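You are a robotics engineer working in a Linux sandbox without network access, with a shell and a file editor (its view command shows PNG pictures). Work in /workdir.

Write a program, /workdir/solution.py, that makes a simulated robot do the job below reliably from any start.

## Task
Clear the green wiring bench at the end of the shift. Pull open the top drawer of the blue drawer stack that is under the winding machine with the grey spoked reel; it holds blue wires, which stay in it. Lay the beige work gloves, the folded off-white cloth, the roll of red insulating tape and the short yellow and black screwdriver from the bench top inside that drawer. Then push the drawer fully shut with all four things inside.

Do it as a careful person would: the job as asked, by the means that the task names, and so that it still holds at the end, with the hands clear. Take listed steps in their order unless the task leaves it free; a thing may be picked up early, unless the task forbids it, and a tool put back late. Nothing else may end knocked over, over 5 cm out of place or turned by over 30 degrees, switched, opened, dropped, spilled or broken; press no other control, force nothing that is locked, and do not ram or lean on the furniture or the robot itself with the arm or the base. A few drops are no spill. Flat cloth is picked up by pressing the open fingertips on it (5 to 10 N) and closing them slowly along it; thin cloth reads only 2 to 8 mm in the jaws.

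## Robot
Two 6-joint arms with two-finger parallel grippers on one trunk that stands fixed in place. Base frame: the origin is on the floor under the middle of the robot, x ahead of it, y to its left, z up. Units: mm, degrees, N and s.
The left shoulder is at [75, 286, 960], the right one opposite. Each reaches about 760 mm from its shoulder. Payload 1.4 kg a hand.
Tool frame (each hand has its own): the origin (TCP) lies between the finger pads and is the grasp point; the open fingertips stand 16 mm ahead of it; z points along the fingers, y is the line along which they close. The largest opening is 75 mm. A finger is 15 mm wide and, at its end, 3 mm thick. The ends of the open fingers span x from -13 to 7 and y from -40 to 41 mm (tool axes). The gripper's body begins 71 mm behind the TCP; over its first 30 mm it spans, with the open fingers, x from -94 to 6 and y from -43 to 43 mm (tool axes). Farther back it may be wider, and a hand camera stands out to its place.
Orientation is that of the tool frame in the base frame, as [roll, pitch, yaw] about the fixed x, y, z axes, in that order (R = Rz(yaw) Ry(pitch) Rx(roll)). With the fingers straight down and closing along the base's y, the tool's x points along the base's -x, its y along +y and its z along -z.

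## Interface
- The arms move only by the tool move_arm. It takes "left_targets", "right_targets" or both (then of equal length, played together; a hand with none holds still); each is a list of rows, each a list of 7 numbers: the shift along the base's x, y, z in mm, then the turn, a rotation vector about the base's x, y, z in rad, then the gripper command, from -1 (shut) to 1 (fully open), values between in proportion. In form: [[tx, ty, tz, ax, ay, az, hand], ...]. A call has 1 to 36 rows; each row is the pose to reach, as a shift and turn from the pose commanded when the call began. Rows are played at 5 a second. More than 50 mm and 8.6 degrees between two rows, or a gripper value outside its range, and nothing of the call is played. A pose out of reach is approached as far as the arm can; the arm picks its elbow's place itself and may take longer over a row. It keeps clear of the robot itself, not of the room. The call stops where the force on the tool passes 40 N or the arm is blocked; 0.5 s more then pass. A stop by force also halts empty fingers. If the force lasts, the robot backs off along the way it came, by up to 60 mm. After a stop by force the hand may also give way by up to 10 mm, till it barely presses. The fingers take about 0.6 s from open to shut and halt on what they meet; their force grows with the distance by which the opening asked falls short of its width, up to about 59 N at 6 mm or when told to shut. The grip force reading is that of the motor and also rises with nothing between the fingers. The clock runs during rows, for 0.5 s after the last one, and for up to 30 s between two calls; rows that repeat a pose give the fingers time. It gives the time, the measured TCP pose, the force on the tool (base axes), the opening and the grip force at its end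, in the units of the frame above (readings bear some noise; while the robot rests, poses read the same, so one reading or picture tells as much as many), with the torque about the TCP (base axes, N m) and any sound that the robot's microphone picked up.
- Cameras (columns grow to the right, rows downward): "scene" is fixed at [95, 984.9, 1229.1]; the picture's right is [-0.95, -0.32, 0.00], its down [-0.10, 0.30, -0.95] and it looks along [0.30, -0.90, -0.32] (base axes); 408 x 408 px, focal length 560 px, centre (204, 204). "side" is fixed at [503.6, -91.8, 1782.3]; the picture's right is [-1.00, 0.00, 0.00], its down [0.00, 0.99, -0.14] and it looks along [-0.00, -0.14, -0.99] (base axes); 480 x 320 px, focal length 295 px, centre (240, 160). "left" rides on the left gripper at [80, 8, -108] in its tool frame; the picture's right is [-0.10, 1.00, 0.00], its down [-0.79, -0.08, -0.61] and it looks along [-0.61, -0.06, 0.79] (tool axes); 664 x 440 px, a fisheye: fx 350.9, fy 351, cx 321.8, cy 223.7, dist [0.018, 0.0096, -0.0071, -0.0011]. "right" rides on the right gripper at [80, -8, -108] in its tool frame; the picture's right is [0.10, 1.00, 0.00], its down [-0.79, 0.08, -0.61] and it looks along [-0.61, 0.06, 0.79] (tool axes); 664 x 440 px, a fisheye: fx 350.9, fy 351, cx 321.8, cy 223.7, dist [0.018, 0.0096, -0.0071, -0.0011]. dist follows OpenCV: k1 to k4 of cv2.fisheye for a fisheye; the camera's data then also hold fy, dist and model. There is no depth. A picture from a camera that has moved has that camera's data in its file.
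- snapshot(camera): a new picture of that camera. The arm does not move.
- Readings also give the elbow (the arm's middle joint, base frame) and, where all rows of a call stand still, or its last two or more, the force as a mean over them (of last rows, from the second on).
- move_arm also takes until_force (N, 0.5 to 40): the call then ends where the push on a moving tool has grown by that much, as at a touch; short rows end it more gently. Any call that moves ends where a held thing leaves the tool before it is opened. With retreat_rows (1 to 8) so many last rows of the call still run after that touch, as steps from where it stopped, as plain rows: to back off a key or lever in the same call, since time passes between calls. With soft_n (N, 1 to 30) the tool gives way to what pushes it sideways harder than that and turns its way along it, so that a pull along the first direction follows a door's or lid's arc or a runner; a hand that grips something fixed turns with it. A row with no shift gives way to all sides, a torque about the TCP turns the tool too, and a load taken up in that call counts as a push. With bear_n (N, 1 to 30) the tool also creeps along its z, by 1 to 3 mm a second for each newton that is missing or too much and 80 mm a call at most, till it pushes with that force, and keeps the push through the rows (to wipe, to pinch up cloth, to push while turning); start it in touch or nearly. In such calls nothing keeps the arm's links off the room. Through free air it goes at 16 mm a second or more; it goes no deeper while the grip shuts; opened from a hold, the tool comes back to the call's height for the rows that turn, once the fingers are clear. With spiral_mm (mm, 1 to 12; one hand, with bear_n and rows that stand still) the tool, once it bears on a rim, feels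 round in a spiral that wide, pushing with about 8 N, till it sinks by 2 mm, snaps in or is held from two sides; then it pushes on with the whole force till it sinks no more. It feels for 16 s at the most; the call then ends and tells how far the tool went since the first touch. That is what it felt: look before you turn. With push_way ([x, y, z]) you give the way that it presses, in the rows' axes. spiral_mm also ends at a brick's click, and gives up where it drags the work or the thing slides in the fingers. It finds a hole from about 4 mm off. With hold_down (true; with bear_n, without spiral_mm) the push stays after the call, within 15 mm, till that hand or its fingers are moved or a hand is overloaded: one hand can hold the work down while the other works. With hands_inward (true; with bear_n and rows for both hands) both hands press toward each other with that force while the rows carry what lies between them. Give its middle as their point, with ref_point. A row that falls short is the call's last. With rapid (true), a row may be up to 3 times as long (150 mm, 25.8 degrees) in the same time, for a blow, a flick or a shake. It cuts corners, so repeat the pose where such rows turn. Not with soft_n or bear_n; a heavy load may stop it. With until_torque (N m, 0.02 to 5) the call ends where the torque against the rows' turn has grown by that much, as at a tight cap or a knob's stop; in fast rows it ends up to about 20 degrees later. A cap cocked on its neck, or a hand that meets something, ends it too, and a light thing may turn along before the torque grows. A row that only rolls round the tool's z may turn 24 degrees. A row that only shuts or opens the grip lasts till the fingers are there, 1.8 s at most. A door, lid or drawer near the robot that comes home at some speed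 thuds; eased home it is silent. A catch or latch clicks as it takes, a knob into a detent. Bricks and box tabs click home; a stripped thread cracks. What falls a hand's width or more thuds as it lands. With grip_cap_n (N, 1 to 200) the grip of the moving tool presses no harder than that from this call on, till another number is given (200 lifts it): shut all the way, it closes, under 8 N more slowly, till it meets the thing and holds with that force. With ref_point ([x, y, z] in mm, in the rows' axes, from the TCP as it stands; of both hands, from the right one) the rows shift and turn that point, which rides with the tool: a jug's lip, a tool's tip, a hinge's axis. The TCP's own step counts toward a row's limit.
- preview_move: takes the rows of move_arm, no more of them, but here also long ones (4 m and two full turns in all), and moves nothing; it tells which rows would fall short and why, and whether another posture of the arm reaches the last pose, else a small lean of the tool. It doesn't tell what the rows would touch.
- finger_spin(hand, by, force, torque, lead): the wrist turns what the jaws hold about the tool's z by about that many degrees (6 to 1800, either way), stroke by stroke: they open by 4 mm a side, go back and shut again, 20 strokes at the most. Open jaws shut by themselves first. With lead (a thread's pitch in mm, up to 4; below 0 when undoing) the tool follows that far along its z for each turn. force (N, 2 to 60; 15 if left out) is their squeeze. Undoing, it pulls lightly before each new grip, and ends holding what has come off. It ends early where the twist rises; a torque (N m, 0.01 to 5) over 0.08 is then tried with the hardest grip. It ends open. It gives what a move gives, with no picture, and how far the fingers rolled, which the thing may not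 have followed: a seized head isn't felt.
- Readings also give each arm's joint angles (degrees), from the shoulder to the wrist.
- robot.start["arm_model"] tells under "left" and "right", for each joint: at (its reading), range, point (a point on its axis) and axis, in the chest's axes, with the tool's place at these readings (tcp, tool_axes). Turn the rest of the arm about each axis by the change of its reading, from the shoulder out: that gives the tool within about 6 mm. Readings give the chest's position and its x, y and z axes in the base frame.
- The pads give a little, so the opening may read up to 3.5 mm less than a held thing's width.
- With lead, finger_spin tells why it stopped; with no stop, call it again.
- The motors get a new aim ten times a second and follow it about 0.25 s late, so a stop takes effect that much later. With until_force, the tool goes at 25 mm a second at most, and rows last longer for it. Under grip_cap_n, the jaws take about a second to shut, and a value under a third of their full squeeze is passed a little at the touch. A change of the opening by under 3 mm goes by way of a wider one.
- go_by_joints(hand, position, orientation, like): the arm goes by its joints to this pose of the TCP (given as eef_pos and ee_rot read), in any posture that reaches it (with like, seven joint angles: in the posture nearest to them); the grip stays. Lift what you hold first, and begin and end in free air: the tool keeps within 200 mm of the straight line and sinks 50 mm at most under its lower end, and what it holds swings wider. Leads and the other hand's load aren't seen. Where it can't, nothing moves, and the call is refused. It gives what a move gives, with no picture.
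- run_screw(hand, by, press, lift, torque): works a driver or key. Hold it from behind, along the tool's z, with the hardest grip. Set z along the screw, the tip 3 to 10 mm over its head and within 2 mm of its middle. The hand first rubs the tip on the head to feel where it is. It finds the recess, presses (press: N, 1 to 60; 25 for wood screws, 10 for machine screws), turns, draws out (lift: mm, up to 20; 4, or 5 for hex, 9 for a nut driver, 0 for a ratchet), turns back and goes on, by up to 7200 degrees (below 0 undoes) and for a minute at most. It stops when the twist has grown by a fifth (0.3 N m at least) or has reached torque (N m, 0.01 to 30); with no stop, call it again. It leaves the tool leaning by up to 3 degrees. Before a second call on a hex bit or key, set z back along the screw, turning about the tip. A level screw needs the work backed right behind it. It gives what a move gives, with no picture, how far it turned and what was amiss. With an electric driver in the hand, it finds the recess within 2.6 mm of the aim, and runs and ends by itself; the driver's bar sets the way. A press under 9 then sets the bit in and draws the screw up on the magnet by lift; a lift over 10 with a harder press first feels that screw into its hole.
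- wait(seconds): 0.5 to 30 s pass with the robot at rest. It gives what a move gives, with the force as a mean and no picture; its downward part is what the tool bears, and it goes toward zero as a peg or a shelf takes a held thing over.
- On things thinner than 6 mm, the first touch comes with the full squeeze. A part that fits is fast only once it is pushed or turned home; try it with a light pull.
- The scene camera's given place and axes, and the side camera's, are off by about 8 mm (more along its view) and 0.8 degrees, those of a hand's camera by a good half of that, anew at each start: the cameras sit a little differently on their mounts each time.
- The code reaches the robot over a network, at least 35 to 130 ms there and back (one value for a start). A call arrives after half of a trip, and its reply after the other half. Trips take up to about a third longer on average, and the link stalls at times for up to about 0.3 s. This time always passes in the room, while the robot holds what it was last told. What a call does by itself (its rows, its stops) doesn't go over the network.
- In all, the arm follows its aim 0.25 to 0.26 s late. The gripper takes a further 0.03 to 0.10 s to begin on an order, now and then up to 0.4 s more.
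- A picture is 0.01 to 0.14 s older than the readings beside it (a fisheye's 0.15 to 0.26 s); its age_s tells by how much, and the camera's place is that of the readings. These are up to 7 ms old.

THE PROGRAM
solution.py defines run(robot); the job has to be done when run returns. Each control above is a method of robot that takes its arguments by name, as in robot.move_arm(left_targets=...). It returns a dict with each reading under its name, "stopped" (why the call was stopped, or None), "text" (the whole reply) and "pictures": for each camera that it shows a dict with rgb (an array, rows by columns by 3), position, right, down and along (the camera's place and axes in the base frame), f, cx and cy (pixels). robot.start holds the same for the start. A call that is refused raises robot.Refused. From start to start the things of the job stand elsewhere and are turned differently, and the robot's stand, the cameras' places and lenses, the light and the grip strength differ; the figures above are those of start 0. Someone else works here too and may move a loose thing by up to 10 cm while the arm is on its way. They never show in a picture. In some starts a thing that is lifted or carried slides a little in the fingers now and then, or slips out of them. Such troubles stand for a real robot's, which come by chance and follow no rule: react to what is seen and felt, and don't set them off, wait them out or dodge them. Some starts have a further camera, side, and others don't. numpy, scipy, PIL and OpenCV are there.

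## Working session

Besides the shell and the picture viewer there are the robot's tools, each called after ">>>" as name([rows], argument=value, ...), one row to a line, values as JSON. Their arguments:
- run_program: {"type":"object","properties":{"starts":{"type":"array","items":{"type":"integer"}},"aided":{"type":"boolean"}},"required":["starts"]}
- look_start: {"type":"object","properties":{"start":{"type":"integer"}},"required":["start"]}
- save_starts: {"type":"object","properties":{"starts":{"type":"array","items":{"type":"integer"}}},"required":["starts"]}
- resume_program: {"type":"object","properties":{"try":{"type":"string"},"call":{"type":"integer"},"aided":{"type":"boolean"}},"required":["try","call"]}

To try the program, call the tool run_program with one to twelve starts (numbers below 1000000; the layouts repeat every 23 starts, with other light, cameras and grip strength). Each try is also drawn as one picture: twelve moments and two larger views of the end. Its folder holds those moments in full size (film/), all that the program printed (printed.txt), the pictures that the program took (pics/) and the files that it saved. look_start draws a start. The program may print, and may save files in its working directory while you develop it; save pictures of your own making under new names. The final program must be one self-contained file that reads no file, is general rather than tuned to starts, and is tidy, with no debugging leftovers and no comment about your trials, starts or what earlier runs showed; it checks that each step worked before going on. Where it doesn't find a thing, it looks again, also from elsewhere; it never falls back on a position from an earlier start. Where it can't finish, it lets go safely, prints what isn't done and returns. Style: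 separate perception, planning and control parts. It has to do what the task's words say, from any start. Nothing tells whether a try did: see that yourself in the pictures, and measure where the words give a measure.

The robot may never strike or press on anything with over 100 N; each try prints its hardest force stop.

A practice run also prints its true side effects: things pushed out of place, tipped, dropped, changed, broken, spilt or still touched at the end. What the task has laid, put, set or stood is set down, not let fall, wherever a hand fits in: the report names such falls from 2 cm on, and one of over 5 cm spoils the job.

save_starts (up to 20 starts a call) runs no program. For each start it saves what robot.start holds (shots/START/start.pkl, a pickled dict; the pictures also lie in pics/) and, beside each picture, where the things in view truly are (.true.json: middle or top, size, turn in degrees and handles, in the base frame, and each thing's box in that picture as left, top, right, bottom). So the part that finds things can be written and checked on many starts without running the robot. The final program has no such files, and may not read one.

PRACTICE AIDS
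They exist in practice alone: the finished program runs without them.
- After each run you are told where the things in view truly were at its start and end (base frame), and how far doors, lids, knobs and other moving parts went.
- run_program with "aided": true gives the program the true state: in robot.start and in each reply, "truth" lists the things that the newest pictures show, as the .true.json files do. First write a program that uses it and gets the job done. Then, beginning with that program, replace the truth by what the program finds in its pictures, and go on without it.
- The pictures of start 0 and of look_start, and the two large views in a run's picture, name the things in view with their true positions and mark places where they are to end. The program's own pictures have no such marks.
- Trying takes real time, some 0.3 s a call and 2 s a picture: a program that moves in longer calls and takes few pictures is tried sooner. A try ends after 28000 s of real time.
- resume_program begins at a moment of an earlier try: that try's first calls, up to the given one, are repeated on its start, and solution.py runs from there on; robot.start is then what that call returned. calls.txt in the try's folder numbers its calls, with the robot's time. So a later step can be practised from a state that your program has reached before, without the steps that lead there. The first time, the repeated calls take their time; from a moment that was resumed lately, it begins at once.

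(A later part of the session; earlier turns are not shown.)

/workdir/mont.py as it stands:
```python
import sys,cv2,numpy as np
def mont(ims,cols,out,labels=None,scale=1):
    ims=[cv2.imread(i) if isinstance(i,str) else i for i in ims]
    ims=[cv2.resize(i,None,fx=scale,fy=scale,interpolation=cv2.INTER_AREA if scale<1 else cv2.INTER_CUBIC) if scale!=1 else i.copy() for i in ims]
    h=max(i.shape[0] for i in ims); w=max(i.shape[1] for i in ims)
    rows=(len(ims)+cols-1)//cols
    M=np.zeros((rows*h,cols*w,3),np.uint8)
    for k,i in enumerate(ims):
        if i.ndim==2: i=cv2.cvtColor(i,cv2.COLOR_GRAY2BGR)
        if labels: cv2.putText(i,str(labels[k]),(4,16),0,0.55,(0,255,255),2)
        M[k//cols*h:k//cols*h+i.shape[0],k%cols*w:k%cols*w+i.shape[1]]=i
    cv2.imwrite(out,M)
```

>>> run_program(starts=[265,266,267,268,269,270,271,272,273,274,275,278])

```text
start 265: the program ran to its end; ended at 457 s after 243 calls; force stops 0; side effects: none; picture: runs/041_start265/film.png
truly, at the start (base frame, mm): blue wire drawer middle [803.0, -110.0, 641.0], slid to 0.0 (shut 0.0, open 400.0); work gloves middle [521.0, -192.0, 813.0], turned 45.0 degrees; wiping cloth middle [566.0, -467.0, 803.0], its own corners [[565.0, -560.0, 801.0], [570.0, -556.0, 803.0], [567.0, -554.0, 804.0], [562.0, -554.0, 806.0]], 27% lying open; insulating tape middle [716.0, -43.0, 809.0], turned -60.0 degrees; stubby screwdriver middle [337.0, -386.0, 816.0], turned 168.0 degrees; terminal crimper power switch middle [351.0, -564.0, 1030.0], turned to 0.0 degrees (shut 0.0, open 90.0)
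truly, at the end (base frame, mm): blue wire drawer middle [802.0, -109.0, 641.0], slid to 1.0 (shut 0.0, open 400.0); work gloves middle [934.0, -157.0, 632.0], turned 40.0 degrees; wiping cloth middle [839.0, -159.0, 641.0], its own corners [[820.0, -73.0, 606.0], [885.0, -190.0, 656.0], [836.0, -216.0, 606.0], [855.0, -120.0, 607.0]], 21% lying open; insulating tape middle [722.0, -244.0, 614.0], turned -31.0 degrees; stubby screwdriver middle [800.0, -297.0, 621.0], turned 151.0 degrees; terminal crimper crimp button middle [305.0, -617.0, 1035.0], slid to -0.0 (shut 0.0, open 4.0); terminal crimper power switch middle [351.0, -564.0, 1030.0], turned to 0.0 degrees (shut 0.0, open 90.0); motor wire middle [12.0, -717.0, 807.0], turned -135.0 degrees; motor wire middle [34.0, -738.0, 807.0], turned -132.0 degrees; terminal crimper ram middle [380.0, -635.0, 925.0], slid to -0.0 (shut 0.0, open 22.0); motor wire middle [54.0, -758.0, 807.0], turned -137.0 degrees; wire tray middle [42.0, -750.0, 807.0], turned -135.0 degrees; motor wire middle [75.0, -782.0, 807.0], turned -138.0 degrees; fume extractor power switch middle [189.0, -910.0, 858.0], turned to 0.0 degrees (shut 0.0, open 90.0)
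truly, parts that move: blue wire drawer slides from 0 (shut) to 400 (open) mm: 0 at the start, 0 to 376.9 on the way, 1 at the end; terminal crimper power switch turns from 0 (shut) to 90 (open) degrees: 0 at the start, 0 to 0 on the way, 0 at the end; terminal crimper crimp button slides from 0 (shut) to 4 (open) mm: -0 at the start, -0 to -0 on the way, -0 at the end; terminal crimper ram slides from 0 (shut) to 22 (open) mm: -0 at the start, -0 to -0 on the way, -0 at the end; fume extractor power switch turns from 0 (shut) to 90 (open) degrees: 0 at the start, 0 to 0 on the way, 0 at the end; lead coiler zero button slides from 0 (shut) to 4 (open) mm: -0 at the start, -0 to -0 on the way, -0 at the end; gland drawer slides from 0 (shut) to 400 (open) mm: 0 at the start, 0 to 0 on the way, 0 at the end; lead coiler crank turns from 0 (shut) to 360 (open) degrees: 0 at the start, 0 to 0 on the way, 0 at the end
The bench is cleared and the drawer is shut.

start 266: the program ran to its end; ended at 445 s after 233 calls; force stops 0; side effects: none; picture: runs/041_start266/film.png
truly, at the start (base frame, mm): blue wire drawer middle [732.0, -181.0, 641.0], slid to 0.0 (shut 0.0, open 400.0); work gloves middle [450.0, -263.0, 813.0], turned 45.0 degrees; wiping cloth middle [495.0, -538.0, 803.0], its own corners [[494.0, -631.0, 801.0], [499.0, -627.0, 803.0], [496.0, -625.0, 804.0], [491.0, -625.0, 806.0]], 27% lying open; insulating tape middle [648.0, -111.0, 809.0], turned 105.0 degrees; stubby screwdriver middle [353.0, -480.0, 816.0], turned 98.0 degrees; terminal crimper power switch middle [281.0, -634.0, 1030.0], turned to 0.0 degrees (shut 0.0, open 90.0); lead coiler zero button middle [723.0, -242.0, 870.0], slid to -0.0 (shut 0.0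, open 4.0)
truly, at the end (base frame, mm): blue wire drawer middle [731.0, -180.0, 641.0], slid to 1.1 (shut 0.0, open 400.0); work gloves middle [871.0, -229.0, 632.0], turned 45.0 degrees; wiping cloth middle [791.0, -191.0, 624.0], its own corners [[793.0, -101.0, 606.0], [791.0, -103.0, 606.0], [777.0, -118.0, 607.0], [766.0, -128.0, 606.0]], 22% lying open; insulating tape middle [677.0, -314.0, 614.0], turned 50.0 degrees; stubby screwdriver middle [711.0, -345.0, 629.0], turned 131.0 degrees; terminal crimper power switch middle [281.0, -634.0, 1030.0], turned to 0.0 degrees (shut 0.0, open 90.0); terminal crimper crimp button middle [235.0, -687.0, 1035.0], slid to -0.0 (shut 0.0, open 4.0); terminal crimper ram middle [310.0, -706.0, 925.0], slid to -0.0 (shut 0.0, open 22.0); motor wire middle [-59.0, -788.0, 807.0], turned -135.0 degrees; motor wire middle [-37.0, -808.0, 807.0], turned -132.0 degrees; motor wire middle [-16.0, -828.0, 807.0], turned -137.0 degrees; wire tray middle [-28.0, -820.0, 807.0], turned -135.0 degrees; motor wire middle [5.0, -853.0, 807.0], turned -138.0 degrees
truly, parts that move: blue wire drawer slides from 0 (shut) to 400 (open) mm: 0 at the start, 0 to 375 on the way, 1.1 at the end; terminal crimper power switch turns from 0 (shut) to 90 (open) degrees: 0 at the start, 0 to 0 on the way, 0 at the end; lead coiler zero button slides from 0 (shut) to 4 (open) mm: -0 at the start, -0 to -0 on the way, -0 at the end; terminal crimper ram slides from 0 (shut) to 22 (open) mm: -0 at the start, -0 to -0 on the way, -0 at the end; gland drawer slides from 0 (shut) to 400 (open) mm: 0 at the start, 0 to 0 on the way, 0 at the end; bearing heater power switch turns from 0 (shut) to 90 (open) degrees: 0 at the start, 0 to 0 on the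 way, 0 at the end; solder drawer slides from 0 (shut) to 400 (open) mm: 0 at the start, 0 to 0 on the way, 0 at the end; terminal crimper crimp button slides from 0 (shut) to 4 (open) mm: -0 at the start, -0 to -0 on the way, -0 at the end
the screwdriver has moved
The bench is cleared and the drawer is shut.

start 267: the program ran to its end; ended at 414 s after 228 calls; force stops 0; side effects: none; picture: runs/041_start267/film.png
truly, at the start (base frame, mm): blue wire drawer middle [732.0, -181.0, 641.0], slid to 0.0 (shut 0.0, open 400.0); work gloves middle [450.0, -263.0, 813.0], turned 45.0 degrees; wiping cloth middle [495.0, -538.0, 803.0], its own corners [[494.0, -631.0, 801.0], [499.0, -627.0, 803.0], [496.0, -625.0, 804.0], [491.0, -625.0, 806.0]], 27% lying open; insulating tape middle [679.0, -103.0, 809.0], turned -18.0 degrees; stubby screwdriver middle [267.0, -464.0, 816.0], turned 94.0 degrees; terminal crimper power switch middle [281.0, -634.0, 1030.0], turned to 0.0 degrees (shut 0.0, open 90.0); lead coiler zero button middle [723.0, -242.0, 870.0], slid to -0.0 (shut 0.0, open 4.0); terminal crimper crimp button middle [235.0, -687.0, 1035.0], slid to -0.0 (shut 0.0, open 4.0)
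truly, at the end (base frame, mm): blue wire drawer middle [732.0, -180.0, 641.0], slid to 0.6 (shut 0.0, open 400.0); work gloves middle [868.0, -237.0, 632.0], turned 39.0 degrees; wiping cloth middle [810.0, -205.0, 643.0], its own corners [[793.0, -108.0, 606.0], [847.0, -216.0, 652.0], [829.0, -205.0, 606.0], [801.0, -144.0, 606.0]], 23% lying open; insulating tape middle [679.0, -310.0, 614.0], turned -78.0 degrees; stubby screwdriver middle [710.0, -344.0, 629.0], turned 131.0 degrees; terminal crimper ram middle [310.0, -706.0, 925.0], slid to -0.0 (shut 0.0, open 22.0); motor wire middle [-59.0, -788.0, 807.0], turned -135.0 degrees; motor wire middle [-37.0, -808.0, 807.0], turned -132.0 degrees; motor wire middle [-16.0, -828.0, 807.0], turned -137.0 degrees; wire tray middle [-28.0, -820.0, 807.0], turned -135.0 degrees
truly, parts that move: blue wire drawer slides from 0 (shut) to 400 (open) mm: 0 at the start, 0 to 376 on the way, 0.6 at the end; terminal crimper power switch turns from 0 (shut) to 90 (open) degrees: 0 at the start, 0 to 0 on the way, 0 at the end; lead coiler zero button slides from 0 (shut) to 4 (open) mm: -0 at the start, -0 to -0 on the way, -0 at the end; terminal crimper crimp button slides from 0 (shut) to 4 (open) mm: -0 at the start, -0 to -0 on the way, -0 at the end; terminal crimper ram slides from 0 (shut) to 22 (open) mm: -0 at the start, -0 to -0 on the way, -0 at the end; gland drawer slides from 0 (shut) to 400 (open) mm: 0 at the start, 0 to 0 on the way, 0 at the end; bearing heater power switch turns from 0 (shut) to 90 (open) degrees: 0 at the start, 0 to 0 on the way, 0 at the end; lead coiler crank turns from 0 (shut) to 360 (open) degrees: 0 at the start, 0 to 0 on the way, 0 at the end
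The bench is cleared and the drawer is shut.

start 268: the program ran to its end; ended at 90 s after 22 calls; force stops 0; side effects: wire bench drawer is still touched; picture: runs/041_start268/film.png
truly, at the start (base frame, mm): blue wire drawer middle [745.0, 190.0, 641.0], slid to 0.0 (shut 0.0, open 400.0); work gloves middle [604.0, -67.0, 813.0], turned 90.0 degrees; wiping cloth middle [830.0, -230.0, 803.0], its own corners [[896.0, -296.0, 801.0], [897.0, -290.0, 803.0], [893.0, -290.0, 804.0], [889.0, -294.0, 806.0]], 27% lying open; insulating tape middle [642.0, 267.0, 809.0], turned -34.0 degrees; stubby screwdriver middle [655.0, -292.0, 816.0], turned -128.0 degrees
truly, at the end (base frame, mm): blue wire drawer middle [459.0, 190.0, 641.0], slid to 286.2 (shut 0.0, open 400.0); work gloves middle [604.0, -67.0, 813.0], turned 90.0 degrees; blue wire drawer top [504.0, 190.0, 605.0], turned -90.0 degrees; wiping cloth middle [830.0, -230.0, 803.0], its own corners [[896.0, -296.0, 801.0], [897.0, -290.0, 803.0], [893.0, -290.0, 804.0], [889.0, -294.0, 806.0]], 27% lying open; insulating tape middle [642.0, 267.0, 809.0], turned -34.0 degrees; stubby screwdriver middle [655.0, -292.0, 816.0], turned -128.0 degrees; motor wire middle [358.0, 270.0, 608.0], turned -92.0 degrees; motor wire middle [390.0, 273.0, 608.0], turned -92.0 degrees; motor wire middle [418.0, 273.0, 608.0], turned -91.0 degrees; motor wire middle [450.0, 270.0, 608.0], turned -87.0 degrees
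truly, parts that move: blue wire drawer slides from 0 (shut) to 400 (open) mm: 0 at the start, 0 to 286.2 on the way, 286.2 at the end; lead coiler zero button slides from 0 (shut) to 4 (open) mm: -0 at the start, -0 to -0 on the way, -0 at the end; gland drawer slides from 0 (shut) to 400 (open) mm: 0 at the start, 0 to 0 on the way, 0 at the end; bearing heater power switch turns from 0 (shut) to 90 (open) degrees: 0 at the start, 0 to 0 on the way, 0 at the end; solder drawer slides from 0 (shut) to 400 (open) mm: 0 at the start, 0 to 0 on the way, 0 at the end
the left arm was stopped: it cannot go that way
there is no free way for the left arm
there is no free way for the left arm
there is no free way for the left arm
Not done: the drawer is not open, and nothing is laid in it

start 269: the program ran to its end; ended at 389 s after 201 calls; force stops 0; side effects: none; picture: runs/041_start269/film.png
truly, at the start (base frame, mm): blue wire drawer middle [732.0, -181.0, 641.0], slid to 0.0 (shut 0.0, open 400.0); work gloves middle [450.0, -263.0, 813.0], turned 45.0 degrees; wiping cloth middle [495.0, -538.0, 803.0], its own corners [[494.0, -631.0, 801.0], [500.0, -627.0, 803.0], [496.0, -625.0, 804.0], [491.0, -625.0, 806.0]], 27% lying open; insulating tape middle [655.0, -151.0, 809.0], turned 76.0 degrees; stubby screwdriver middle [283.0, -423.0, 816.0], turned -170.0 degrees; terminal crimper power switch middle [281.0, -634.0, 1030.0], turned to 0.0 degrees (shut 0.0, open 90.0); lead coiler zero button middle [723.0, -242.0, 870.0], slid to -0.0 (shut 0.0, open 4.0); terminal crimper crimp button middle [235.0, -687.0, 1035.0], slid to -0.0 (shut 0.0, open 4.0)
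truly, at the end (base frame, mm): blue wire drawer middle [731.0, -180.0, 641.0], slid to 1.1 (shut 0.0, open 400.0); work gloves middle [862.0, -237.0, 633.0], turned 39.0 degrees; wiping cloth middle [812.0, -166.0, 632.0], its own corners [[756.0, -127.0, 607.0], [862.0, -219.0, 652.0], [817.0, -179.0, 611.0], [793.0, -108.0, 606.0]], 25% lying open; insulating tape middle [701.0, -303.0, 614.0], turned 34.0 degrees; stubby screwdriver middle [728.0, -376.0, 621.0], turned -59.0 degrees; terminal crimper power switch middle [281.0, -634.0, 1030.0], turned to 0.0 degrees (shut 0.0, open 90.0); terminal crimper crimp button middle [235.0, -687.0, 1035.0], slid to -0.0 (shut 0.0, open 4.0); terminal crimper ram middle [310.0, -706.0, 925.0], slid to -0.0 (shut 0.0, open 22.0); motor wire middle [-59.0, -788.0, 807.0], turned -135.0 degrees; motor wire middle [-36.0, -808.0, 807.0], turned -132.0 degrees; motor wire middle [-16.0, -828.0, 807.0], turned -137.0 degrees; wire tray middle [-28.0, -820.0, 807.0], turned -135.0 degrees; motor wire middle [5.0, -853.0, 807.0], turned -138.0 degrees
truly, parts that move: blue wire drawer slides from 0 (shut) to 400 (open) mm: 0 at the start, 0 to 370.9 on the way, 1.1 at the end; terminal crimper power switch turns from 0 (shut) to 90 (open) degrees: 0 at the start, 0 to 0 on the way, 0 at the end; lead coiler zero button slides from 0 (shut) to 4 (open) mm: -0 at the start, -0 to -0 on the way, -0 at the end; terminal crimper crimp button slides from 0 (shut) to 4 (open) mm: -0 at the start, -0 to -0 on the way, -0 at the end; terminal crimper ram slides from 0 (shut) to 22 (open) mm: -0 at the start, -0 to -0 on the way, -0 at the end; gland drawer slides from 0 (shut) to 400 (open) mm: 0 at the start, 0 to 0 on the way, 0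 at the end; bearing heater power switch turns from 0 (shut) to 90 (open) degrees: 0 at the start, 0 to 0 on the way, 0 at the end; lead coiler crank turns from 0 (shut) to 360 (open) degrees: 0 at the start, 0 to 0 on the way, 0 at the end
The bench is cleared and the drawer is shut.

start 270: the program ran to its end; ended at 447 s after 224 calls; force stops 0; side effects: none; picture: runs/041_start270/film.png
truly, at the start (base frame, mm): blue wire drawer middle [732.0, -181.0, 641.0], slid to 0.0 (shut 0.0, open 400.0); work gloves middle [450.0, -263.0, 813.0], turned 45.0 degrees; wiping cloth middle [495.0, -538.0, 803.0], its own corners [[494.0, -631.0, 801.0], [499.0, -627.0, 803.0], [496.0, -625.0, 804.0], [491.0, -625.0, 806.0]], 27% lying open; insulating tape middle [686.0, -157.0, 809.0], turned 14.0 degrees; stubby screwdriver middle [264.0, -431.0, 816.0], turned 124.0 degrees; terminal crimper power switch middle [281.0, -634.0, 1030.0], turned to 0.0 degrees (shut 0.0, open 90.0); lead coiler zero button middle [723.0, -242.0, 870.0], slid to -0.0 (shut 0.0, open 4.0)
truly, at the end (base frame, mm): blue wire drawer middle [731.0, -180.0, 641.0], slid to 1.0 (shut 0.0, open 400.0); work gloves middle [869.0, -236.0, 632.0], turned 39.0 degrees; wiping cloth middle [814.0, -178.0, 629.0], its own corners [[787.0, -140.0, 606.0], [788.0, -153.0, 606.0], [772.0, -148.0, 606.0], [764.0, -160.0, 606.0]], 21% lying open; insulating tape middle [679.0, -318.0, 614.0], turned -26.0 degrees; stubby screwdriver middle [743.0, -378.0, 621.0], turned -57.0 degrees; terminal crimper power switch middle [281.0, -634.0, 1030.0], turned to 0.0 degrees (shut 0.0, open 90.0); terminal crimper crimp button middle [235.0, -687.0, 1035.0], slid to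 -0.0 (shut 0.0, open 4.0); terminal crimper ram middle [310.0, -706.0, 925.0], slid to -0.0 (shut 0.0, open 22.0); motor wire middle [-59.0, -788.0, 807.0], turned -135.0 degrees; motor wire middle [-37.0, -808.0, 807.0], turned -132.0 degrees; motor wire middle [-16.0, -828.0, 807.0], turned -137.0 degrees; wire tray middle [-28.0, -820.0, 807.0], turned -135.0 degrees
truly, parts that move: blue wire drawer slides from 0 (shut) to 400 (open) mm: 0 at the start, 0 to 375 on the way, 1 at the end; terminal crimper power switch turns from 0 (shut) to 90 (open) degrees: 0 at the start, 0 to 0 on the way, 0 at the end; lead coiler zero button slides from 0 (shut) to 4 (open) mm: -0 at the start, -0 to -0 on the way, -0 at the end; terminal crimper crimp button slides from 0 (shut) to 4 (open) mm: -0 at the start, -0 to -0 on the way, -0 at the end; terminal crimper ram slides from 0 (shut) to 22 (open) mm: -0 at the start, -0 to -0 on the way, -0 at the end; gland drawer slides from 0 (shut) to 400 (open) mm: 0 at the start, 0 to 0 on the way, 0 at the end; bearing heater start button slides from 0 (shut) to 4 (open) mm: -0 at the start, -0 to -0 on the way, -0 at the end; solder drawer slides from 0 (shut) to 400 (open) mm: 0 at the start, 0 to 0 on the way, 0 at the end
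The bench is cleared and the drawer is shut.

start 271: the program ran to its end; ended at 576 s after 320 calls; force stops 1, the hardest at 40 N; side effects: none; picture: runs/041_start271/film.png
truly, at the start (base frame, mm): blue wire drawer middle [746.0, 190.0, 641.0], slid to 0.0 (shut 0.0, open 400.0); work gloves middle [604.0, -67.0, 813.0], turned 90.0 degrees; wiping cloth middle [830.0, -230.0, 803.0], its own corners [[896.0, -296.0, 801.0], [897.0, -290.0, 803.0], [893.0, -291.0, 804.0], [889.0, -295.0, 806.0]], 27% lying open; insulating tape middle [626.0, 182.0, 809.0], turned -154.0 degrees; stubby screwdriver middle [587.0, -339.0, 816.0], turned 180.0 degrees
truly, at the end (base frame, mm): blue wire drawer middle [745.0, 190.0, 641.0], slid to 0.5 (shut 0.0, open 400.0); work gloves middle [862.0, 245.0, 632.0], turned 90.0 degrees; wiping cloth middle [832.0, 193.0, 653.0], its own corners [[865.0, 262.0, 657.0], [874.0, 200.0, 661.0], [863.0, 189.0, 656.0], [857.0, 183.0, 653.0]], 15% lying open; insulating tape middle [798.0, 23.0, 614.0], turned 155.0 degrees; stubby screwdriver middle [868.0, 62.0, 621.0], turned 162.0 degrees
truly, parts that move: blue wire drawer slides from 0 (shut) to 400 (open) mm: 0 at the start, 0 to 371.1 on the way, 0.5 at the end; lead coiler zero button slides from 0 (shut) to 4 (open) mm: -0 at the start, -0 to -0 on the way, -0 at the end; gland drawer slides from 0 (shut) to 400 (open) mm: 0 at the start, 0 to 0 on the way, 0 at the end; bearing heater power switch turns from 0 (shut) to 90 (open) degrees: 0 at the start, 0 to 0 on the way, 0 at the end; solder drawer slides from 0 (shut) to 400 (open) mm: 0 at the start, 0 to 0 on the way, 0 at the end; bearing heater start button slides from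 0 (shut) to 4 (open) mm: -0 at the start, -0 to -0 on the way, -0 at the end; lead coiler crank turns from 0 (shut) to 360 (open) degrees: 0 at the start, 0 to 0 on the way, 0 at the end; terminal crimper power switch turns from 0 (shut) to 90 (open) degrees: 0 at the start, 0 to 0 on the way, 0 at the end
the left arm was stopped: stopped in row 1 (left hand): the force on the tool passed its limit at 40 N (the readings are from after the stop); the commanded pose is now the measured one
The bench is cleared and the drawer is shut.

start 272: the program ran to its end; ended at 422 s after 224 calls; force stops 0; side effects: none; picture: runs/041_start272/film.png
truly, at the start (base frame, mm): blue wire drawer middle [768.0, -145.0, 641.0], slid to 0.0 (shut 0.0, open 400.0); work gloves middle [486.0, -228.0, 813.0], turned 45.0 degrees; wiping cloth middle [530.0, -503.0, 803.0], its own corners [[530.0, -595.0, 801.0], [535.0, -592.0, 803.0], [531.0, -589.0, 804.0], [526.0, -590.0, 806.0]], 27% lying open; insulating tape middle [697.0, 12.0, 809.0], turned -28.0 degrees; stubby screwdriver middle [311.0, -424.0, 816.0], turned 71.0 degrees; terminal crimper power switch middle [316.0, -599.0, 1030.0], turned to 0.0 degrees (shut 0.0, open 90.0)
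truly, at the end (base frame, mm): blue wire drawer middle [767.0, -145.0, 641.0], slid to 0.5 (shut 0.0, open 400.0); work gloves middle [900.0, -194.0, 632.0], turned 40.0 degrees; wiping cloth middle [816.0, -163.0, 632.0], its own corners [[764.0, -128.0, 610.0], [771.0, -135.0, 610.0], [852.0, -182.0, 606.0], [858.0, -202.0, 606.0]], 22% lying open; insulating tape middle [716.0, -275.0, 614.0], turned -74.0 degrees; stubby screwdriver middle [748.0, -318.0, 621.0], turned 62.0 degrees; terminal crimper crimp button middle [270.0, -652.0, 1035.0], slid to -0.0 (shut 0.0, open 4.0); terminal crimper power switch middle [316.0, -599.0, 1030.0], turned to 0.0 degrees (shut 0.0, open 90.0); terminal crimper ram middle [345.0, -670.0, 925.0], slid to -0.0 (shut 0.0, open 22.0); motor wire middle [-24.0, -752.0, 807.0], turned -135.0 degrees; motor wire middle [-1.0, -773.0, 807.0], turned -132.0 degrees; motor wire middle [19.0, -793.0, 807.0], turned -137.0 degrees; wire tray middle [7.0, -785.0, 807.0], turned -135.0 degrees; motor wire middle [40.0, -817.0, 807.0], turned -138.0 degrees
truly, parts that move: blue wire drawer slides from 0 (shut) to 400 (open) mm: 0 at the start, 0 to 377 on the way, 0.5 at the end; terminal crimper power switch turns from 0 (shut) to 90 (open) degrees: 0 at the start, 0 to 0 on the way, 0 at the end; terminal crimper crimp button slides from 0 (shut) to 4 (open) mm: -0 at the start, -0 to -0 on the way, -0 at the end; terminal crimper ram slides from 0 (shut) to 22 (open) mm: -0 at the start, -0 to -0 on the way, -0 at the end; lead coiler zero button slides from 0 (shut) to 4 (open) mm: -0 at the start, -0 to -0 on the way, -0 at the end; gland drawer slides from 0 (shut) to 400 (open) mm: 0 at the start, 0 to 0 on the way, 0 at the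 end; bearing heater power switch turns from 0 (shut) to 90 (open) degrees: 0 at the start, 0 to 0 on the way, 0 at the end; lead coiler crank turns from 0 (shut) to 360 (open) degrees: 0 at the start, 0 to 0 on the way, 0 at the end
The bench is cleared and the drawer is shut.

start 273: the program ran to its end; ended at 435 s after 220 calls; force stops 0; side effects: none; picture: runs/041_start273/film.png
truly, at the start (base frame, mm): blue wire drawer middle [732.0, -322.0, 641.0], slid to 0.0 (shut 0.0, open 400.0); work gloves middle [450.0, -404.0, 813.0], turned 45.0 degrees; wiping cloth middle [495.0, -679.0, 803.0], its own corners [[494.0, -772.0, 801.0], [500.0, -768.0, 803.0], [496.0, -766.0, 804.0], [491.0, -766.0, 806.0]], 27% lying open; insulating tape middle [730.0, -245.0, 809.0], turned -21.0 degrees; stubby screwdriver middle [260.0, -604.0, 816.0], turned -140.0 degrees
truly, at the end (base frame, mm): blue wire drawer middle [732.0, -322.0, 641.0], slid to 0.0 (shut 0.0, open 400.0); work gloves middle [890.0, -379.0, 632.0], turned 42.0 degrees; wiping cloth middle [852.0, -340.0, 641.0], its own corners [[909.0, -315.0, 638.0], [911.0, -344.0, 649.0], [916.0, -351.0, 654.0], [935.0, -334.0, 659.0]], 21% lying open; insulating tape middle [696.0, -444.0, 614.0], turned -69.0 degrees; stubby screwdriver middle [732.0, -525.0, 621.0], turned -74.0 degrees; terminal crimper power switch middle [281.0, -776.0, 1030.0], turned to 0.0 degrees (shut 0.0, open 90.0); terminal crimper crimp button middle [235.0, -829.0, 1035.0], slid to -0.0 (shut 0.0, open 4.0); terminal crimper ram middle [310.0, -847.0, 925.0], slid to -0.0 (shut 0.0, open 22.0)
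truly, parts that move: blue wire drawer slides from 0 (shut) to 400 (open) mm: 0 at the start, 0 to 376.2 on the way, 0 at the end; terminal crimper power switch turns from 0 (shut) to 90 (open) degrees: 0 at the start, 0 to 0 on the way, 0 at the end; terminal crimper crimp button slides from 0 (shut) to 4 (open) mm: -0 at the start, -0 to -0 on the way, -0 at the end; terminal crimper ram slides from 0 (shut) to 22 (open) mm: -0 at the start, -0 to -0 on the way, -0 at the end; lead coiler zero button slides from 0 (shut) to 4 (open) mm: -0 at the start, -0 to -0 on the way, -0 at the end; gland drawer slides from 0 (shut) to 400 (open) mm: 0 at the start, 0 to 0 on the way, 0 at the end; bearing heater power switch turns from 0 (shut) to 90 (open) degrees: 0 at the start, 0 to 0 on the way, 0 at the end; solder drawer slides from 0 (shut) to 400 (open) mm: 0 at the start, 0 to 0 on the way, 0 at the end
The bench is cleared and the drawer is shut.

start 274: the program ran to its end; ended at 401 s after 221 calls; force stops 0; side effects: none; picture: runs/041_start274/film.png
truly, at the start (base frame, mm): blue wire drawer middle [732.0, -181.0, 641.0], slid to 0.0 (shut 0.0, open 400.0); work gloves middle [450.0, -263.0, 813.0], turned 45.0 degrees; wiping cloth middle [495.0, -538.0, 803.0], its own corners [[494.0, -631.0, 801.0], [499.0, -627.0, 803.0], [496.0, -625.0, 804.0], [491.0, -625.0, 806.0]], 27% lying open; insulating tape middle [704.0, -119.0, 809.0], turned -39.0 degrees; stubby screwdriver middle [303.0, -424.0, 816.0], turned -102.0 degrees; lead coiler zero button middle [723.0, -242.0, 870.0], slid to -0.0 (shut 0.0, open 4.0)
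truly, at the end (base frame, mm): blue wire drawer middle [732.0, -180.0, 641.0], slid to 0.5 (shut 0.0, open 400.0); work gloves middle [867.0, -230.0, 632.0], turned 39.0 degrees; wiping cloth middle [811.0, -164.0, 629.0], its own corners [[762.0, -130.0, 611.0], [763.0, -132.0, 612.0], [802.0, -119.0, 606.0], [798.0, -129.0, 606.0]], 24% lying open; insulating tape middle [680.0, -310.0, 614.0], turned -98.0 degrees; terminal crimper power switch middle [281.0, -634.0, 1030.0], turned to 0.0 degrees (shut 0.0, open 90.0); terminal crimper crimp button middle [235.0, -687.0, 1035.0], slid to -0.0 (shut 0.0, open 4.0); terminal crimper ram middle [310.0, -706.0, 925.0], slid to -0.0 (shut 0.0, open 22.0); motor wire middle [-59.0, -788.0, 807.0], turned -135.0 degrees; motor wire middle [-37.0, -808.0, 807.0], turned -132.0 degrees; motor wire middle [-16.0, -828.0, 807.0], turned -137.0 degrees; wire tray middle [-28.0, -820.0, 807.0], turned -135.0 degrees; motor wire middle [5.0, -853.0, 807.0], turned -138.0 degrees
truly, parts that move: blue wire drawer slides from 0 (shut) to 400 (open) mm: 0 at the start, 0 to 375.2 on the way, 0.5 at the end; lead coiler zero button slides from 0 (shut) to 4 (open) mm: -0 at the start, -0 to -0 on the way, -0 at the end; terminal crimper ram slides from 0 (shut) to 22 (open) mm: -0 at the start, -0 to -0 on the way, -0 at the end; gland drawer slides from 0 (shut) to 400 (open) mm: 0 at the start, 0 to 0 on the way, 0 at the end; solder drawer slides from 0 (shut) to 400 (open) mm: 0 at the start, 0 to 0 on the way, 0 at the end; terminal crimper power switch turns from 0 (shut) to 90 (open) degrees: 0 at the start, 0 to 0 on the way, 0 at the end; terminal crimper crimp button slides from 0 (shut) to 4 (open) mm: -0 at the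 start, -0 to -0 on the way, -0 at the end; lead coiler crank turns from 0 (shut) to 360 (open) degrees: 0 at the start, 0 to 0 on the way, 0 at the end
The bench is cleared and the drawer is shut.

start 275: the program ran to its end; ended at 380 s after 204 calls; force stops 0; side effects: none; picture: runs/041_start275/film.png
truly, at the start (base frame, mm): blue wire drawer middle [732.0, -181.0, 641.0], slid to 0.0 (shut 0.0, open 400.0); work gloves middle [450.0, -263.0, 813.0], turned 45.0 degrees; wiping cloth middle [495.0, -538.0, 803.0], its own corners [[494.0, -631.0, 801.0], [499.0, -627.0, 803.0], [496.0, -625.0, 804.0], [491.0, -625.0, 806.0]], 27% lying open; insulating tape middle [614.0, -108.0, 809.0], turned -109.0 degrees; stubby screwdriver middle [271.0, -453.0, 816.0], turned -80.0 degrees; lead coiler zero button middle [723.0, -242.0, 870.0], slid to -0.0 (shut 0.0, open 4.0)
truly, at the end (base frame, mm): blue wire drawer middle [732.0, -180.0, 641.0], slid to 0.6 (shut 0.0, open 400.0); work gloves middle [843.0, -211.0, 618.0], turned 37.0 degrees; wiping cloth middle [836.0, -186.0, 644.0], its own corners [[774.0, -159.0, 622.0], [849.0, -234.0, 636.0], [782.0, -168.0, 632.0], [832.0, -130.0, 647.0]], 26% lying open; insulating tape middle [681.0, -316.0, 614.0], turned -169.0 degrees; stubby screwdriver middle [750.0, -373.0, 621.0], turned -44.0 degrees; terminal crimper power switch middle [281.0, -634.0, 1030.0], turned to 0.0 degrees (shut 0.0, open 90.0); terminal crimper crimp button middle [235.0, -687.0, 1035.0], slid to -0.0 (shut 0.0, open 4.0); terminal crimper ram middle [310.0, -706.0, 925.0], slid to -0.0 (shut 0.0, open 22.0); motor wire middle [-59.0, -788.0, 807.0], turned -135.0 degrees; motor wire middle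 [-37.0, -808.0, 807.0], turned -132.0 degrees; motor wire middle [-16.0, -828.0, 807.0], turned -137.0 degrees; wire tray middle [-28.0, -820.0, 807.0], turned -135.0 degrees; motor wire middle [5.0, -853.0, 807.0], turned -138.0 degrees
truly, parts that move: blue wire drawer slides from 0 (shut) to 400 (open) mm: 0 at the start, 0 to 376.2 on the way, 0.6 at the end; lead coiler zero button slides from 0 (shut) to 4 (open) mm: -0 at the start, -0 to -0 on the way, -0 at the end; terminal crimper ram slides from 0 (shut) to 22 (open) mm: -0 at the start, -0 to -0 on the way, -0 at the end; gland drawer slides from 0 (shut) to 400 (open) mm: 0 at the start, 0 to 0 on the way, 0 at the end; bearing heater power switch turns from 0 (shut) to 90 (open) degrees: 0 at the start, 0 to 0 on the way, 0 at the end; solder drawer slides from 0 (shut) to 400 (open) mm: 0 at the start, 0 to 0 on the way, 0 at the end; terminal crimper power switch turns from 0 (shut) to 90 (open) degrees: 0 at the start, 0 to 0 on the way, 0 at the end; terminal crimper crimp button slides from 0 (shut) to 4 (open) mm: -0 at the start, -0 to -0 on the way, -0 at the end
The bench is cleared and the drawer is shut.

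start 278: the program ran to its end; ended at 536 s after 293 calls; force stops 0; side effects: none; picture: runs/041_start278/film.png
truly, at the start (base frame, mm): blue wire drawer middle [746.0, 190.0, 641.0], slid to 0.0 (shut 0.0, open 400.0); work gloves middle [604.0, -67.0, 813.0], turned 90.0 degrees; wiping cloth middle [830.0, -230.0, 803.0], its own corners [[896.0, -296.0, 801.0], [897.0, -290.0, 803.0], [893.0, -291.0, 804.0], [889.0, -295.0, 806.0]], 27% lying open; insulating tape middle [610.0, 212.0, 809.0], turned -60.0 degrees; stubby screwdriver middle [628.0, -319.0, 816.0], turned 124.0 degrees
truly, at the end (base frame, mm): blue wire drawer middle [746.0, 190.0, 641.0], slid to 0.0 (shut 0.0, open 400.0); work gloves middle [866.0, 237.0, 632.0], turned 89.0 degrees; wiping cloth middle [825.0, 183.0, 644.0], its own corners [[871.0, 139.0, 644.0], [880.0, 153.0, 651.0], [892.0, 194.0, 664.0], [902.0, 176.0, 665.0]], 19% lying open; insulating tape middle [793.0, 10.0, 614.0], turned -98.0 degrees; stubby screwdriver middle [807.0, 77.0, 621.0], turned 149.0 degrees
truly, parts that move: blue wire drawer slides from 0 (shut) to 400 (open) mm: 0 at the start, 0 to 372.6 on the way, 0 at the end; gland drawer slides from 0 (shut) to 400 (open) mm: 0 at the start, 0 to 0 on the way, 0 at the end; bearing heater power switch turns from 0 (shut) to 90 (open) degrees: 0 at the start, 0 to 0 on the way, 0 at the end; lead coiler zero button slides from 0 (shut) to 4 (open) mm: -0 at the start, -0 to -0 on the way, -0 at the end; solder drawer slides from 0 (shut) to 400 (open) mm: 0 at the start, 0 to 0 on the way, 0 at the end; bearing heater start button slides from 0 (shut) to 4 (open) mm: -0 at the start, -0 to -0 on the way, -0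 at the end; lead coiler crank turns from 0 (shut) to 360 (open) degrees: 0 at the start, 0 to 0 on the way, 0 at the end; terminal crimper power switch turns from 0 (shut) to 90 (open) degrees: 0 at the start, 0 to 0 on the way, 0 at the end
the cloth is out of reach
the tape is not where it was
The bench is cleared and the drawer is shut.
```

```bash
cd /workdir && cat runs/041_start268/calls.txt | awk '{printf "%s(%s)%s ",$1,$2,substr($4,1,1)}'; python - <<'EOF'
import glob
from mont import mont
f=sorted(glob.glob('runs/041_start268/pics/*.png'))[-1:]+sorted(glob.glob('runs/041_start268/film/*'))[-4:]+sorted(glob.glob('runs/041_start274/pics/*.png'))[-4:-1]
print(f)
mont(f,4,'v/a.png',[x.split('/')[1][-3:]+' '+x.split('/')[-1][:-4] for x in f],0.72)
EOF
```

```text
1(19.3)m 2(23.6)m 3(24.8)m 4(24.9)s 5(28.3)m 6(29.1)m 7(29.2)s 8(33.8)m 9(34.6)m 10(35.9)m 11(36.7)m 12(39.7)m 13(44.8)m 14(46.0)m 15(47.4)m 16(48.4)m 17(62.8)m 18(63.8)m 19(76.6)m 20(77.6)m 21(88.6)m 22(89.5)m ['runs/041_start268/pics/009_left.png', 'runs/041_start268/film/08_77s.png', 'runs/041_start268/film/09_77s.png', 'runs/041_start268/film/10_89s.png', 'runs/041_start268/film/11_90s.png', 'runs/041_start274/pics/220_right.png', 'runs/041_start274/pics/225_left.png', 'runs/041_start274/pics/228_left.png']
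```

View /workdir/v/a.png

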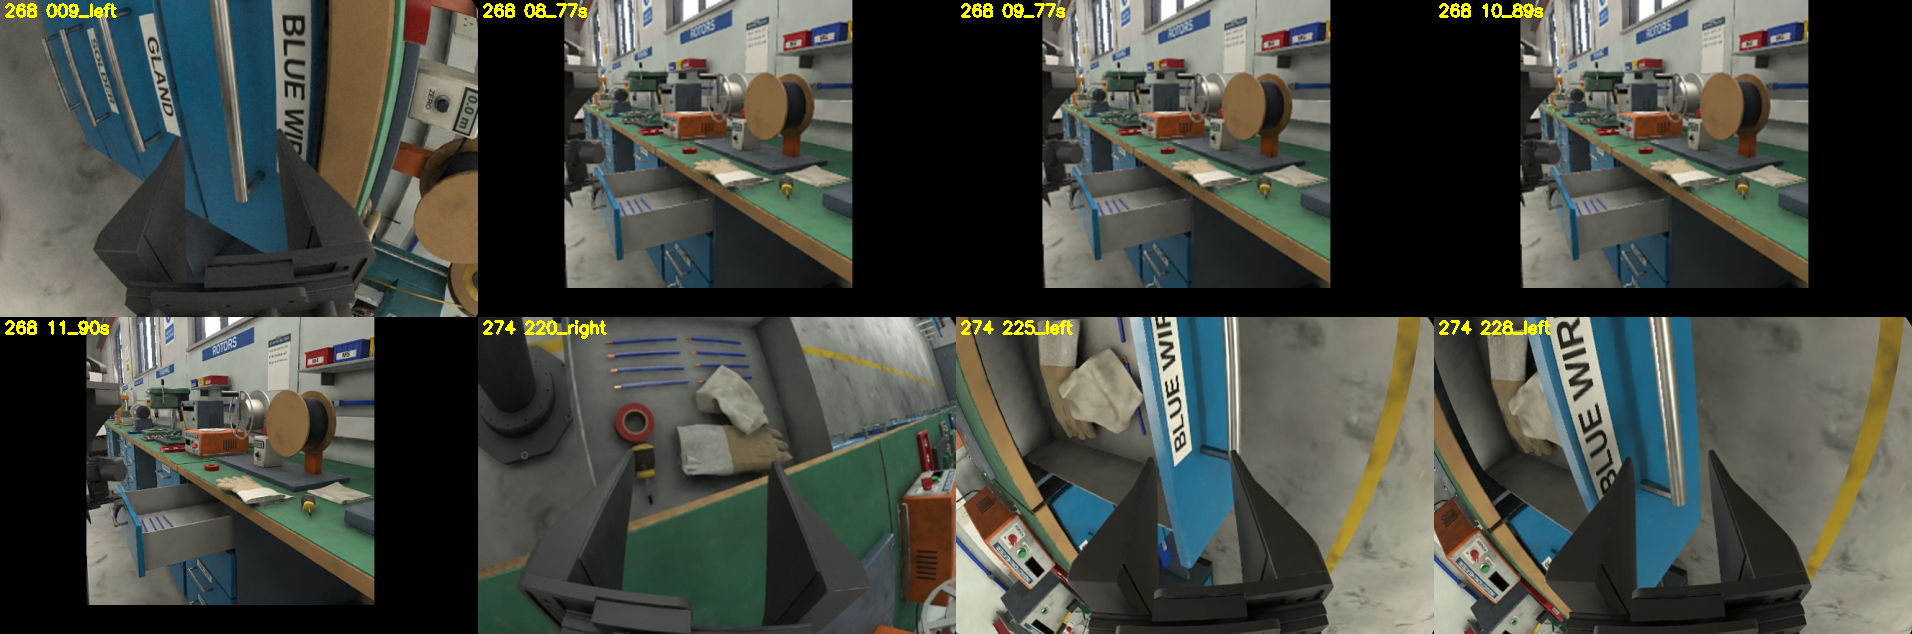

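```bash
cd /workdir && cat > /tmp/rd.py <<'EOF'
def run(robot):
    r=robot.start
    print(r['text'][:1500])
EOF
cp /tmp/rd.py solution.py
```

```text
(no output)
```

>>> resume_program(try="041_start268", call=13)

```text
start 268: the program ran to its end; ended at 45 s after 0 calls; force stops 0; side effects: wire bench drawer is still touched; picture: runs/042_start268/film.png
truly, at the start (base frame, mm): blue wire drawer middle [745.0, 190.0, 641.0], slid to 0.0 (shut 0.0, open 400.0); work gloves middle [604.0, -67.0, 813.0], turned 90.0 degrees; wiping cloth middle [830.0, -230.0, 803.0], its own corners [[896.0, -296.0, 801.0], [897.0, -290.0, 803.0], [893.0, -290.0, 804.0], [889.0, -294.0, 806.0]], 27% lying open; insulating tape middle [642.0, 267.0, 809.0], turned -34.0 degrees; stubby screwdriver middle [655.0, -292.0, 816.0], turned -128.0 degrees
truly, at the end (base frame, mm): blue wire drawer middle [493.0, 190.0, 641.0], slid to 252.8 (shut 0.0, open 400.0); work gloves middle [604.0, -67.0, 813.0], turned 90.0 degrees; blue wire drawer top [537.0, 190.0, 605.0], turned -90.0 degrees; wiping cloth middle [830.0, -230.0, 803.0], its own corners [[896.0, -296.0, 801.0], [897.0, -290.0, 803.0], [893.0, -290.0, 804.0], [889.0, -294.0, 806.0]], 27% lying open; insulating tape middle [642.0, 267.0, 809.0], turned -34.0 degrees; stubby screwdriver middle [655.0, -292.0, 816.0], turned -128.0 degrees; motor wire middle [423.0, 273.0, 608.0], turned -92.0 degrees; motor wire middle [452.0, 273.0, 608.0], turned -91.0 degrees; motor wire middle [483.0, 270.0, 608.0], turned -87.0 degrees
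truly, parts that move: blue wire drawer slides from 0 (shut) to 400 (open) mm: 0 at the start, 0 to 252.8 on the way, 252.8 at the end; lead coiler zero button slides from 0 (shut) to 4 (open) mm: -0 at the start, -0 to -0 on the way, -0 at the end; gland drawer slides from 0 (shut) to 400 (open) mm: 0 at the start, 0 to 0 on the way, 0 at the end; bearing heater power switch turns from 0 (shut) to 90 (open) degrees: 0 at the start, 0 to 0 on the way, 0 at the end; solder drawer slides from 0 (shut) to 400 (open) mm: 0 at the start, 0 to 0 on the way, 0 at the end
clock: 44.8
left_eef_pos: [267.5, 179.2, 699.9]
left_ee_rot: [168.8, 1.8, 90.4]
left_ft_force: [4.9, 0.7, 5.4]
left_moment: [-0.07, -0.25, 0.06]
left_opening: 11.8
left_grasp_force: 30.8
left_joint angles: [42.4, 32.8, 0.0, 146.6, -8.9, 96.3, -47.6]
left_elbow: [179.9, 189.8, 1182.0]
right_eef_pos: [118.2, -515.6, 995.6]
right_ee_rot: [-180.0, 14.6, 105.1]
right_ft_force: [0.9, -1.6, 0.4]
right_moment: [-0.01, 0.02, 0.04]
right_opening: 74.9
right_grasp_force: 0.2
right_joint angles: [-75.0, -14.5, 0.0, 112.8, 67.0, 90.0, 0.0]
right_elbow: [47.8, -255.9, 1216.1]
left joints allow a turn about the tool's z of: [30.0, -30.0]
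chest position: [-0.1, 0.1, 960.0]
chest axes: [[1.0, 0.0, 0.0], [0.0, 1.0, 0.0], [0.0, 0.0, 1.0]]
```

>>> resume_program(try="041_start268", call=14)

```text
start 268: the program ran to its end; ended at 46 s after 0 calls; force stops 0; side effects: wire bench drawer is still touched; picture: runs/043_start268/film.png
truly, at the start (base frame, mm): blue wire drawer middle [745.0, 190.0, 641.0], slid to 0.0 (shut 0.0, open 400.0); work gloves middle [604.0, -67.0, 813.0], turned 90.0 degrees; wiping cloth middle [830.0, -230.0, 803.0], its own corners [[896.0, -296.0, 801.0], [897.0, -290.0, 803.0], [893.0, -290.0, 804.0], [889.0, -294.0, 806.0]], 27% lying open; insulating tape middle [642.0, 267.0, 809.0], turned -34.0 degrees; stubby screwdriver middle [655.0, -292.0, 816.0], turned -128.0 degrees
truly, at the end (base frame, mm): blue wire drawer middle [462.0, 190.0, 641.0], slid to 283.5 (shut 0.0, open 400.0); work gloves middle [604.0, -67.0, 813.0], turned 90.0 degrees; blue wire drawer top [506.0, 190.0, 605.0], turned -90.0 degrees; wiping cloth middle [830.0, -230.0, 803.0], its own corners [[896.0, -296.0, 801.0], [897.0, -290.0, 803.0], [893.0, -290.0, 804.0], [889.0, -294.0, 806.0]], 27% lying open; insulating tape middle [642.0, 267.0, 809.0], turned -34.0 degrees; stubby screwdriver middle [655.0, -292.0, 816.0], turned -128.0 degrees; motor wire middle [360.0, 270.0, 608.0], turned -92.0 degrees; motor wire middle [393.0, 273.0, 608.0], turned -92.0 degrees; motor wire middle [421.0, 273.0, 608.0], turned -91.0 degrees; motor wire middle [453.0, 270.0, 608.0], turned -87.0 degrees
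truly, parts that move: blue wire drawer slides from 0 (shut) to 400 (open) mm: 0 at the start, 0 to 283.5 on the way, 283.5 at the end
clock: 46.0
left_eef_pos: [234.6, 180.2, 699.7]
left_ee_rot: [169.4, 1.7, 90.4]
left_ft_force: [5.3, 0.1, 6.5]
left_moment: [-0.07, -0.22, 0.09]
left_opening: 11.5
left_grasp_force: 30.7
left_joint angles: [47.8, 31.3, 0.0, 151.7, -11.3, 96.8, -42.1]
left_elbow: [164.9, 183.8, 1186.0]
left hand out of reach, approached as far as the arm can: row 3 (row 3: the arm would meet the robot's body; short by 14.0 mm and 0.0 degrees)
right_eef_pos: [118.2, -515.5, 995.6]
right_ee_rot: [-180.0, 14.6, 105.1]
right_ft_force: [0.9, -1.6, 0.4]
right_moment: [-0.02, 0.02, 0.04]
right_opening: 74.9
right_grasp_force: 0.2
right_joint angles: [-75.0, -14.5, 0.0, 112.8, 67.0, 90.0, 0.0]
right_elbow: [47.8, -255.9, 1216.1]
left joints allow a turn about the tool's z of: [0.0, -10.0]
chest position: [-0.1, 0.1, 960.0]
chest axes: [[1.0, 0.0, 0.0], [0.0, 1.0, 0.0], [0.0, 0.0, 1.0]]
```

>>> resume_program(try="041_start268", call=16)

```text
start 268: the program ran to its end; ended at 48 s after 0 calls; force stops 0; side effects: wire bench drawer is still touched; picture: runs/044_start268/film.png
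truly, at the start (base frame, mm): blue wire drawer middle [745.0, 190.0, 641.0], slid to 0.0 (shut 0.0, open 400.0); work gloves middle [604.0, -67.0, 813.0], turned 90.0 degrees; wiping cloth middle [830.0, -230.0, 803.0], its own corners [[896.0, -296.0, 801.0], [897.0, -290.0, 803.0], [893.0, -290.0, 804.0], [889.0, -294.0, 806.0]], 27% lying open; insulating tape middle [642.0, 267.0, 809.0], turned -34.0 degrees; stubby screwdriver middle [655.0, -292.0, 816.0], turned -128.0 degrees
truly, at the end (base frame, mm): blue wire drawer middle [462.0, 190.0, 641.0], slid to 283.7 (shut 0.0, open 400.0); work gloves middle [604.0, -67.0, 813.0], turned 90.0 degrees; blue wire drawer top [506.0, 190.0, 605.0], turned -90.0 degrees; wiping cloth middle [830.0, -230.0, 803.0], its own corners [[896.0, -296.0, 801.0], [897.0, -290.0, 803.0], [893.0, -290.0, 804.0], [889.0, -294.0, 806.0]], 27% lying open; insulating tape middle [642.0, 267.0, 809.0], turned -34.0 degrees; stubby screwdriver middle [655.0, -292.0, 816.0], turned -128.0 degrees; motor wire middle [360.0, 270.0, 608.0], turned -92.0 degrees; motor wire middle [392.0, 273.0, 608.0], turned -92.0 degrees; motor wire middle [421.0, 273.0, 608.0], turned -91.0 degrees; motor wire middle [452.0, 270.0, 608.0], turned -87.0 degrees
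truly, parts that move: blue wire drawer slides from 0 (shut) to 400 (open) mm: 0 at the start, 0 to 283.7 on the way, 283.7 at the end
clock: 48.4
left_eef_pos: [223.7, 178.7, 697.0]
left_ee_rot: [172.3, 3.1, 90.0]
left_ft_force: [6.1, 0.3, 0.8]
left_moment: [-0.11, 0.0, 0.06]
left_opening: 36.0
left_grasp_force: 2.7
left_joint angles: [47.9, 31.2, 0.0, 152.4, -11.0, 93.7, -42.1]
left_elbow: [164.9, 183.8, 1186.0]
left hand out of reach, approached as far as the arm can: row 1 (row 1: the arm would meet the robot's body; short by 19.0 mm and 3.0 degrees)
right_eef_pos: [118.2, -515.5, 995.6]
right_ee_rot: [-180.0, 14.6, 105.1]
right_ft_force: [0.8, -1.6, 0.4]
right_moment: [-0.01, 0.02, 0.04]
right_opening: 74.9
right_grasp_force: 0.2
right_joint angles: [-75.0, -14.5, 0.0, 112.8, 67.0, 90.0, 0.0]
right_elbow: [47.8, -255.9, 1216.1]
left joints allow a turn about the tool's z of: [0.0, -10.0]
chest position: [0.0, 0.1, 960.0]
chest axes: [[1.0, 0.0, -0.0001], [0.0, 1.0, 0.0], [0.0001, 0.0, 1.0]]
```

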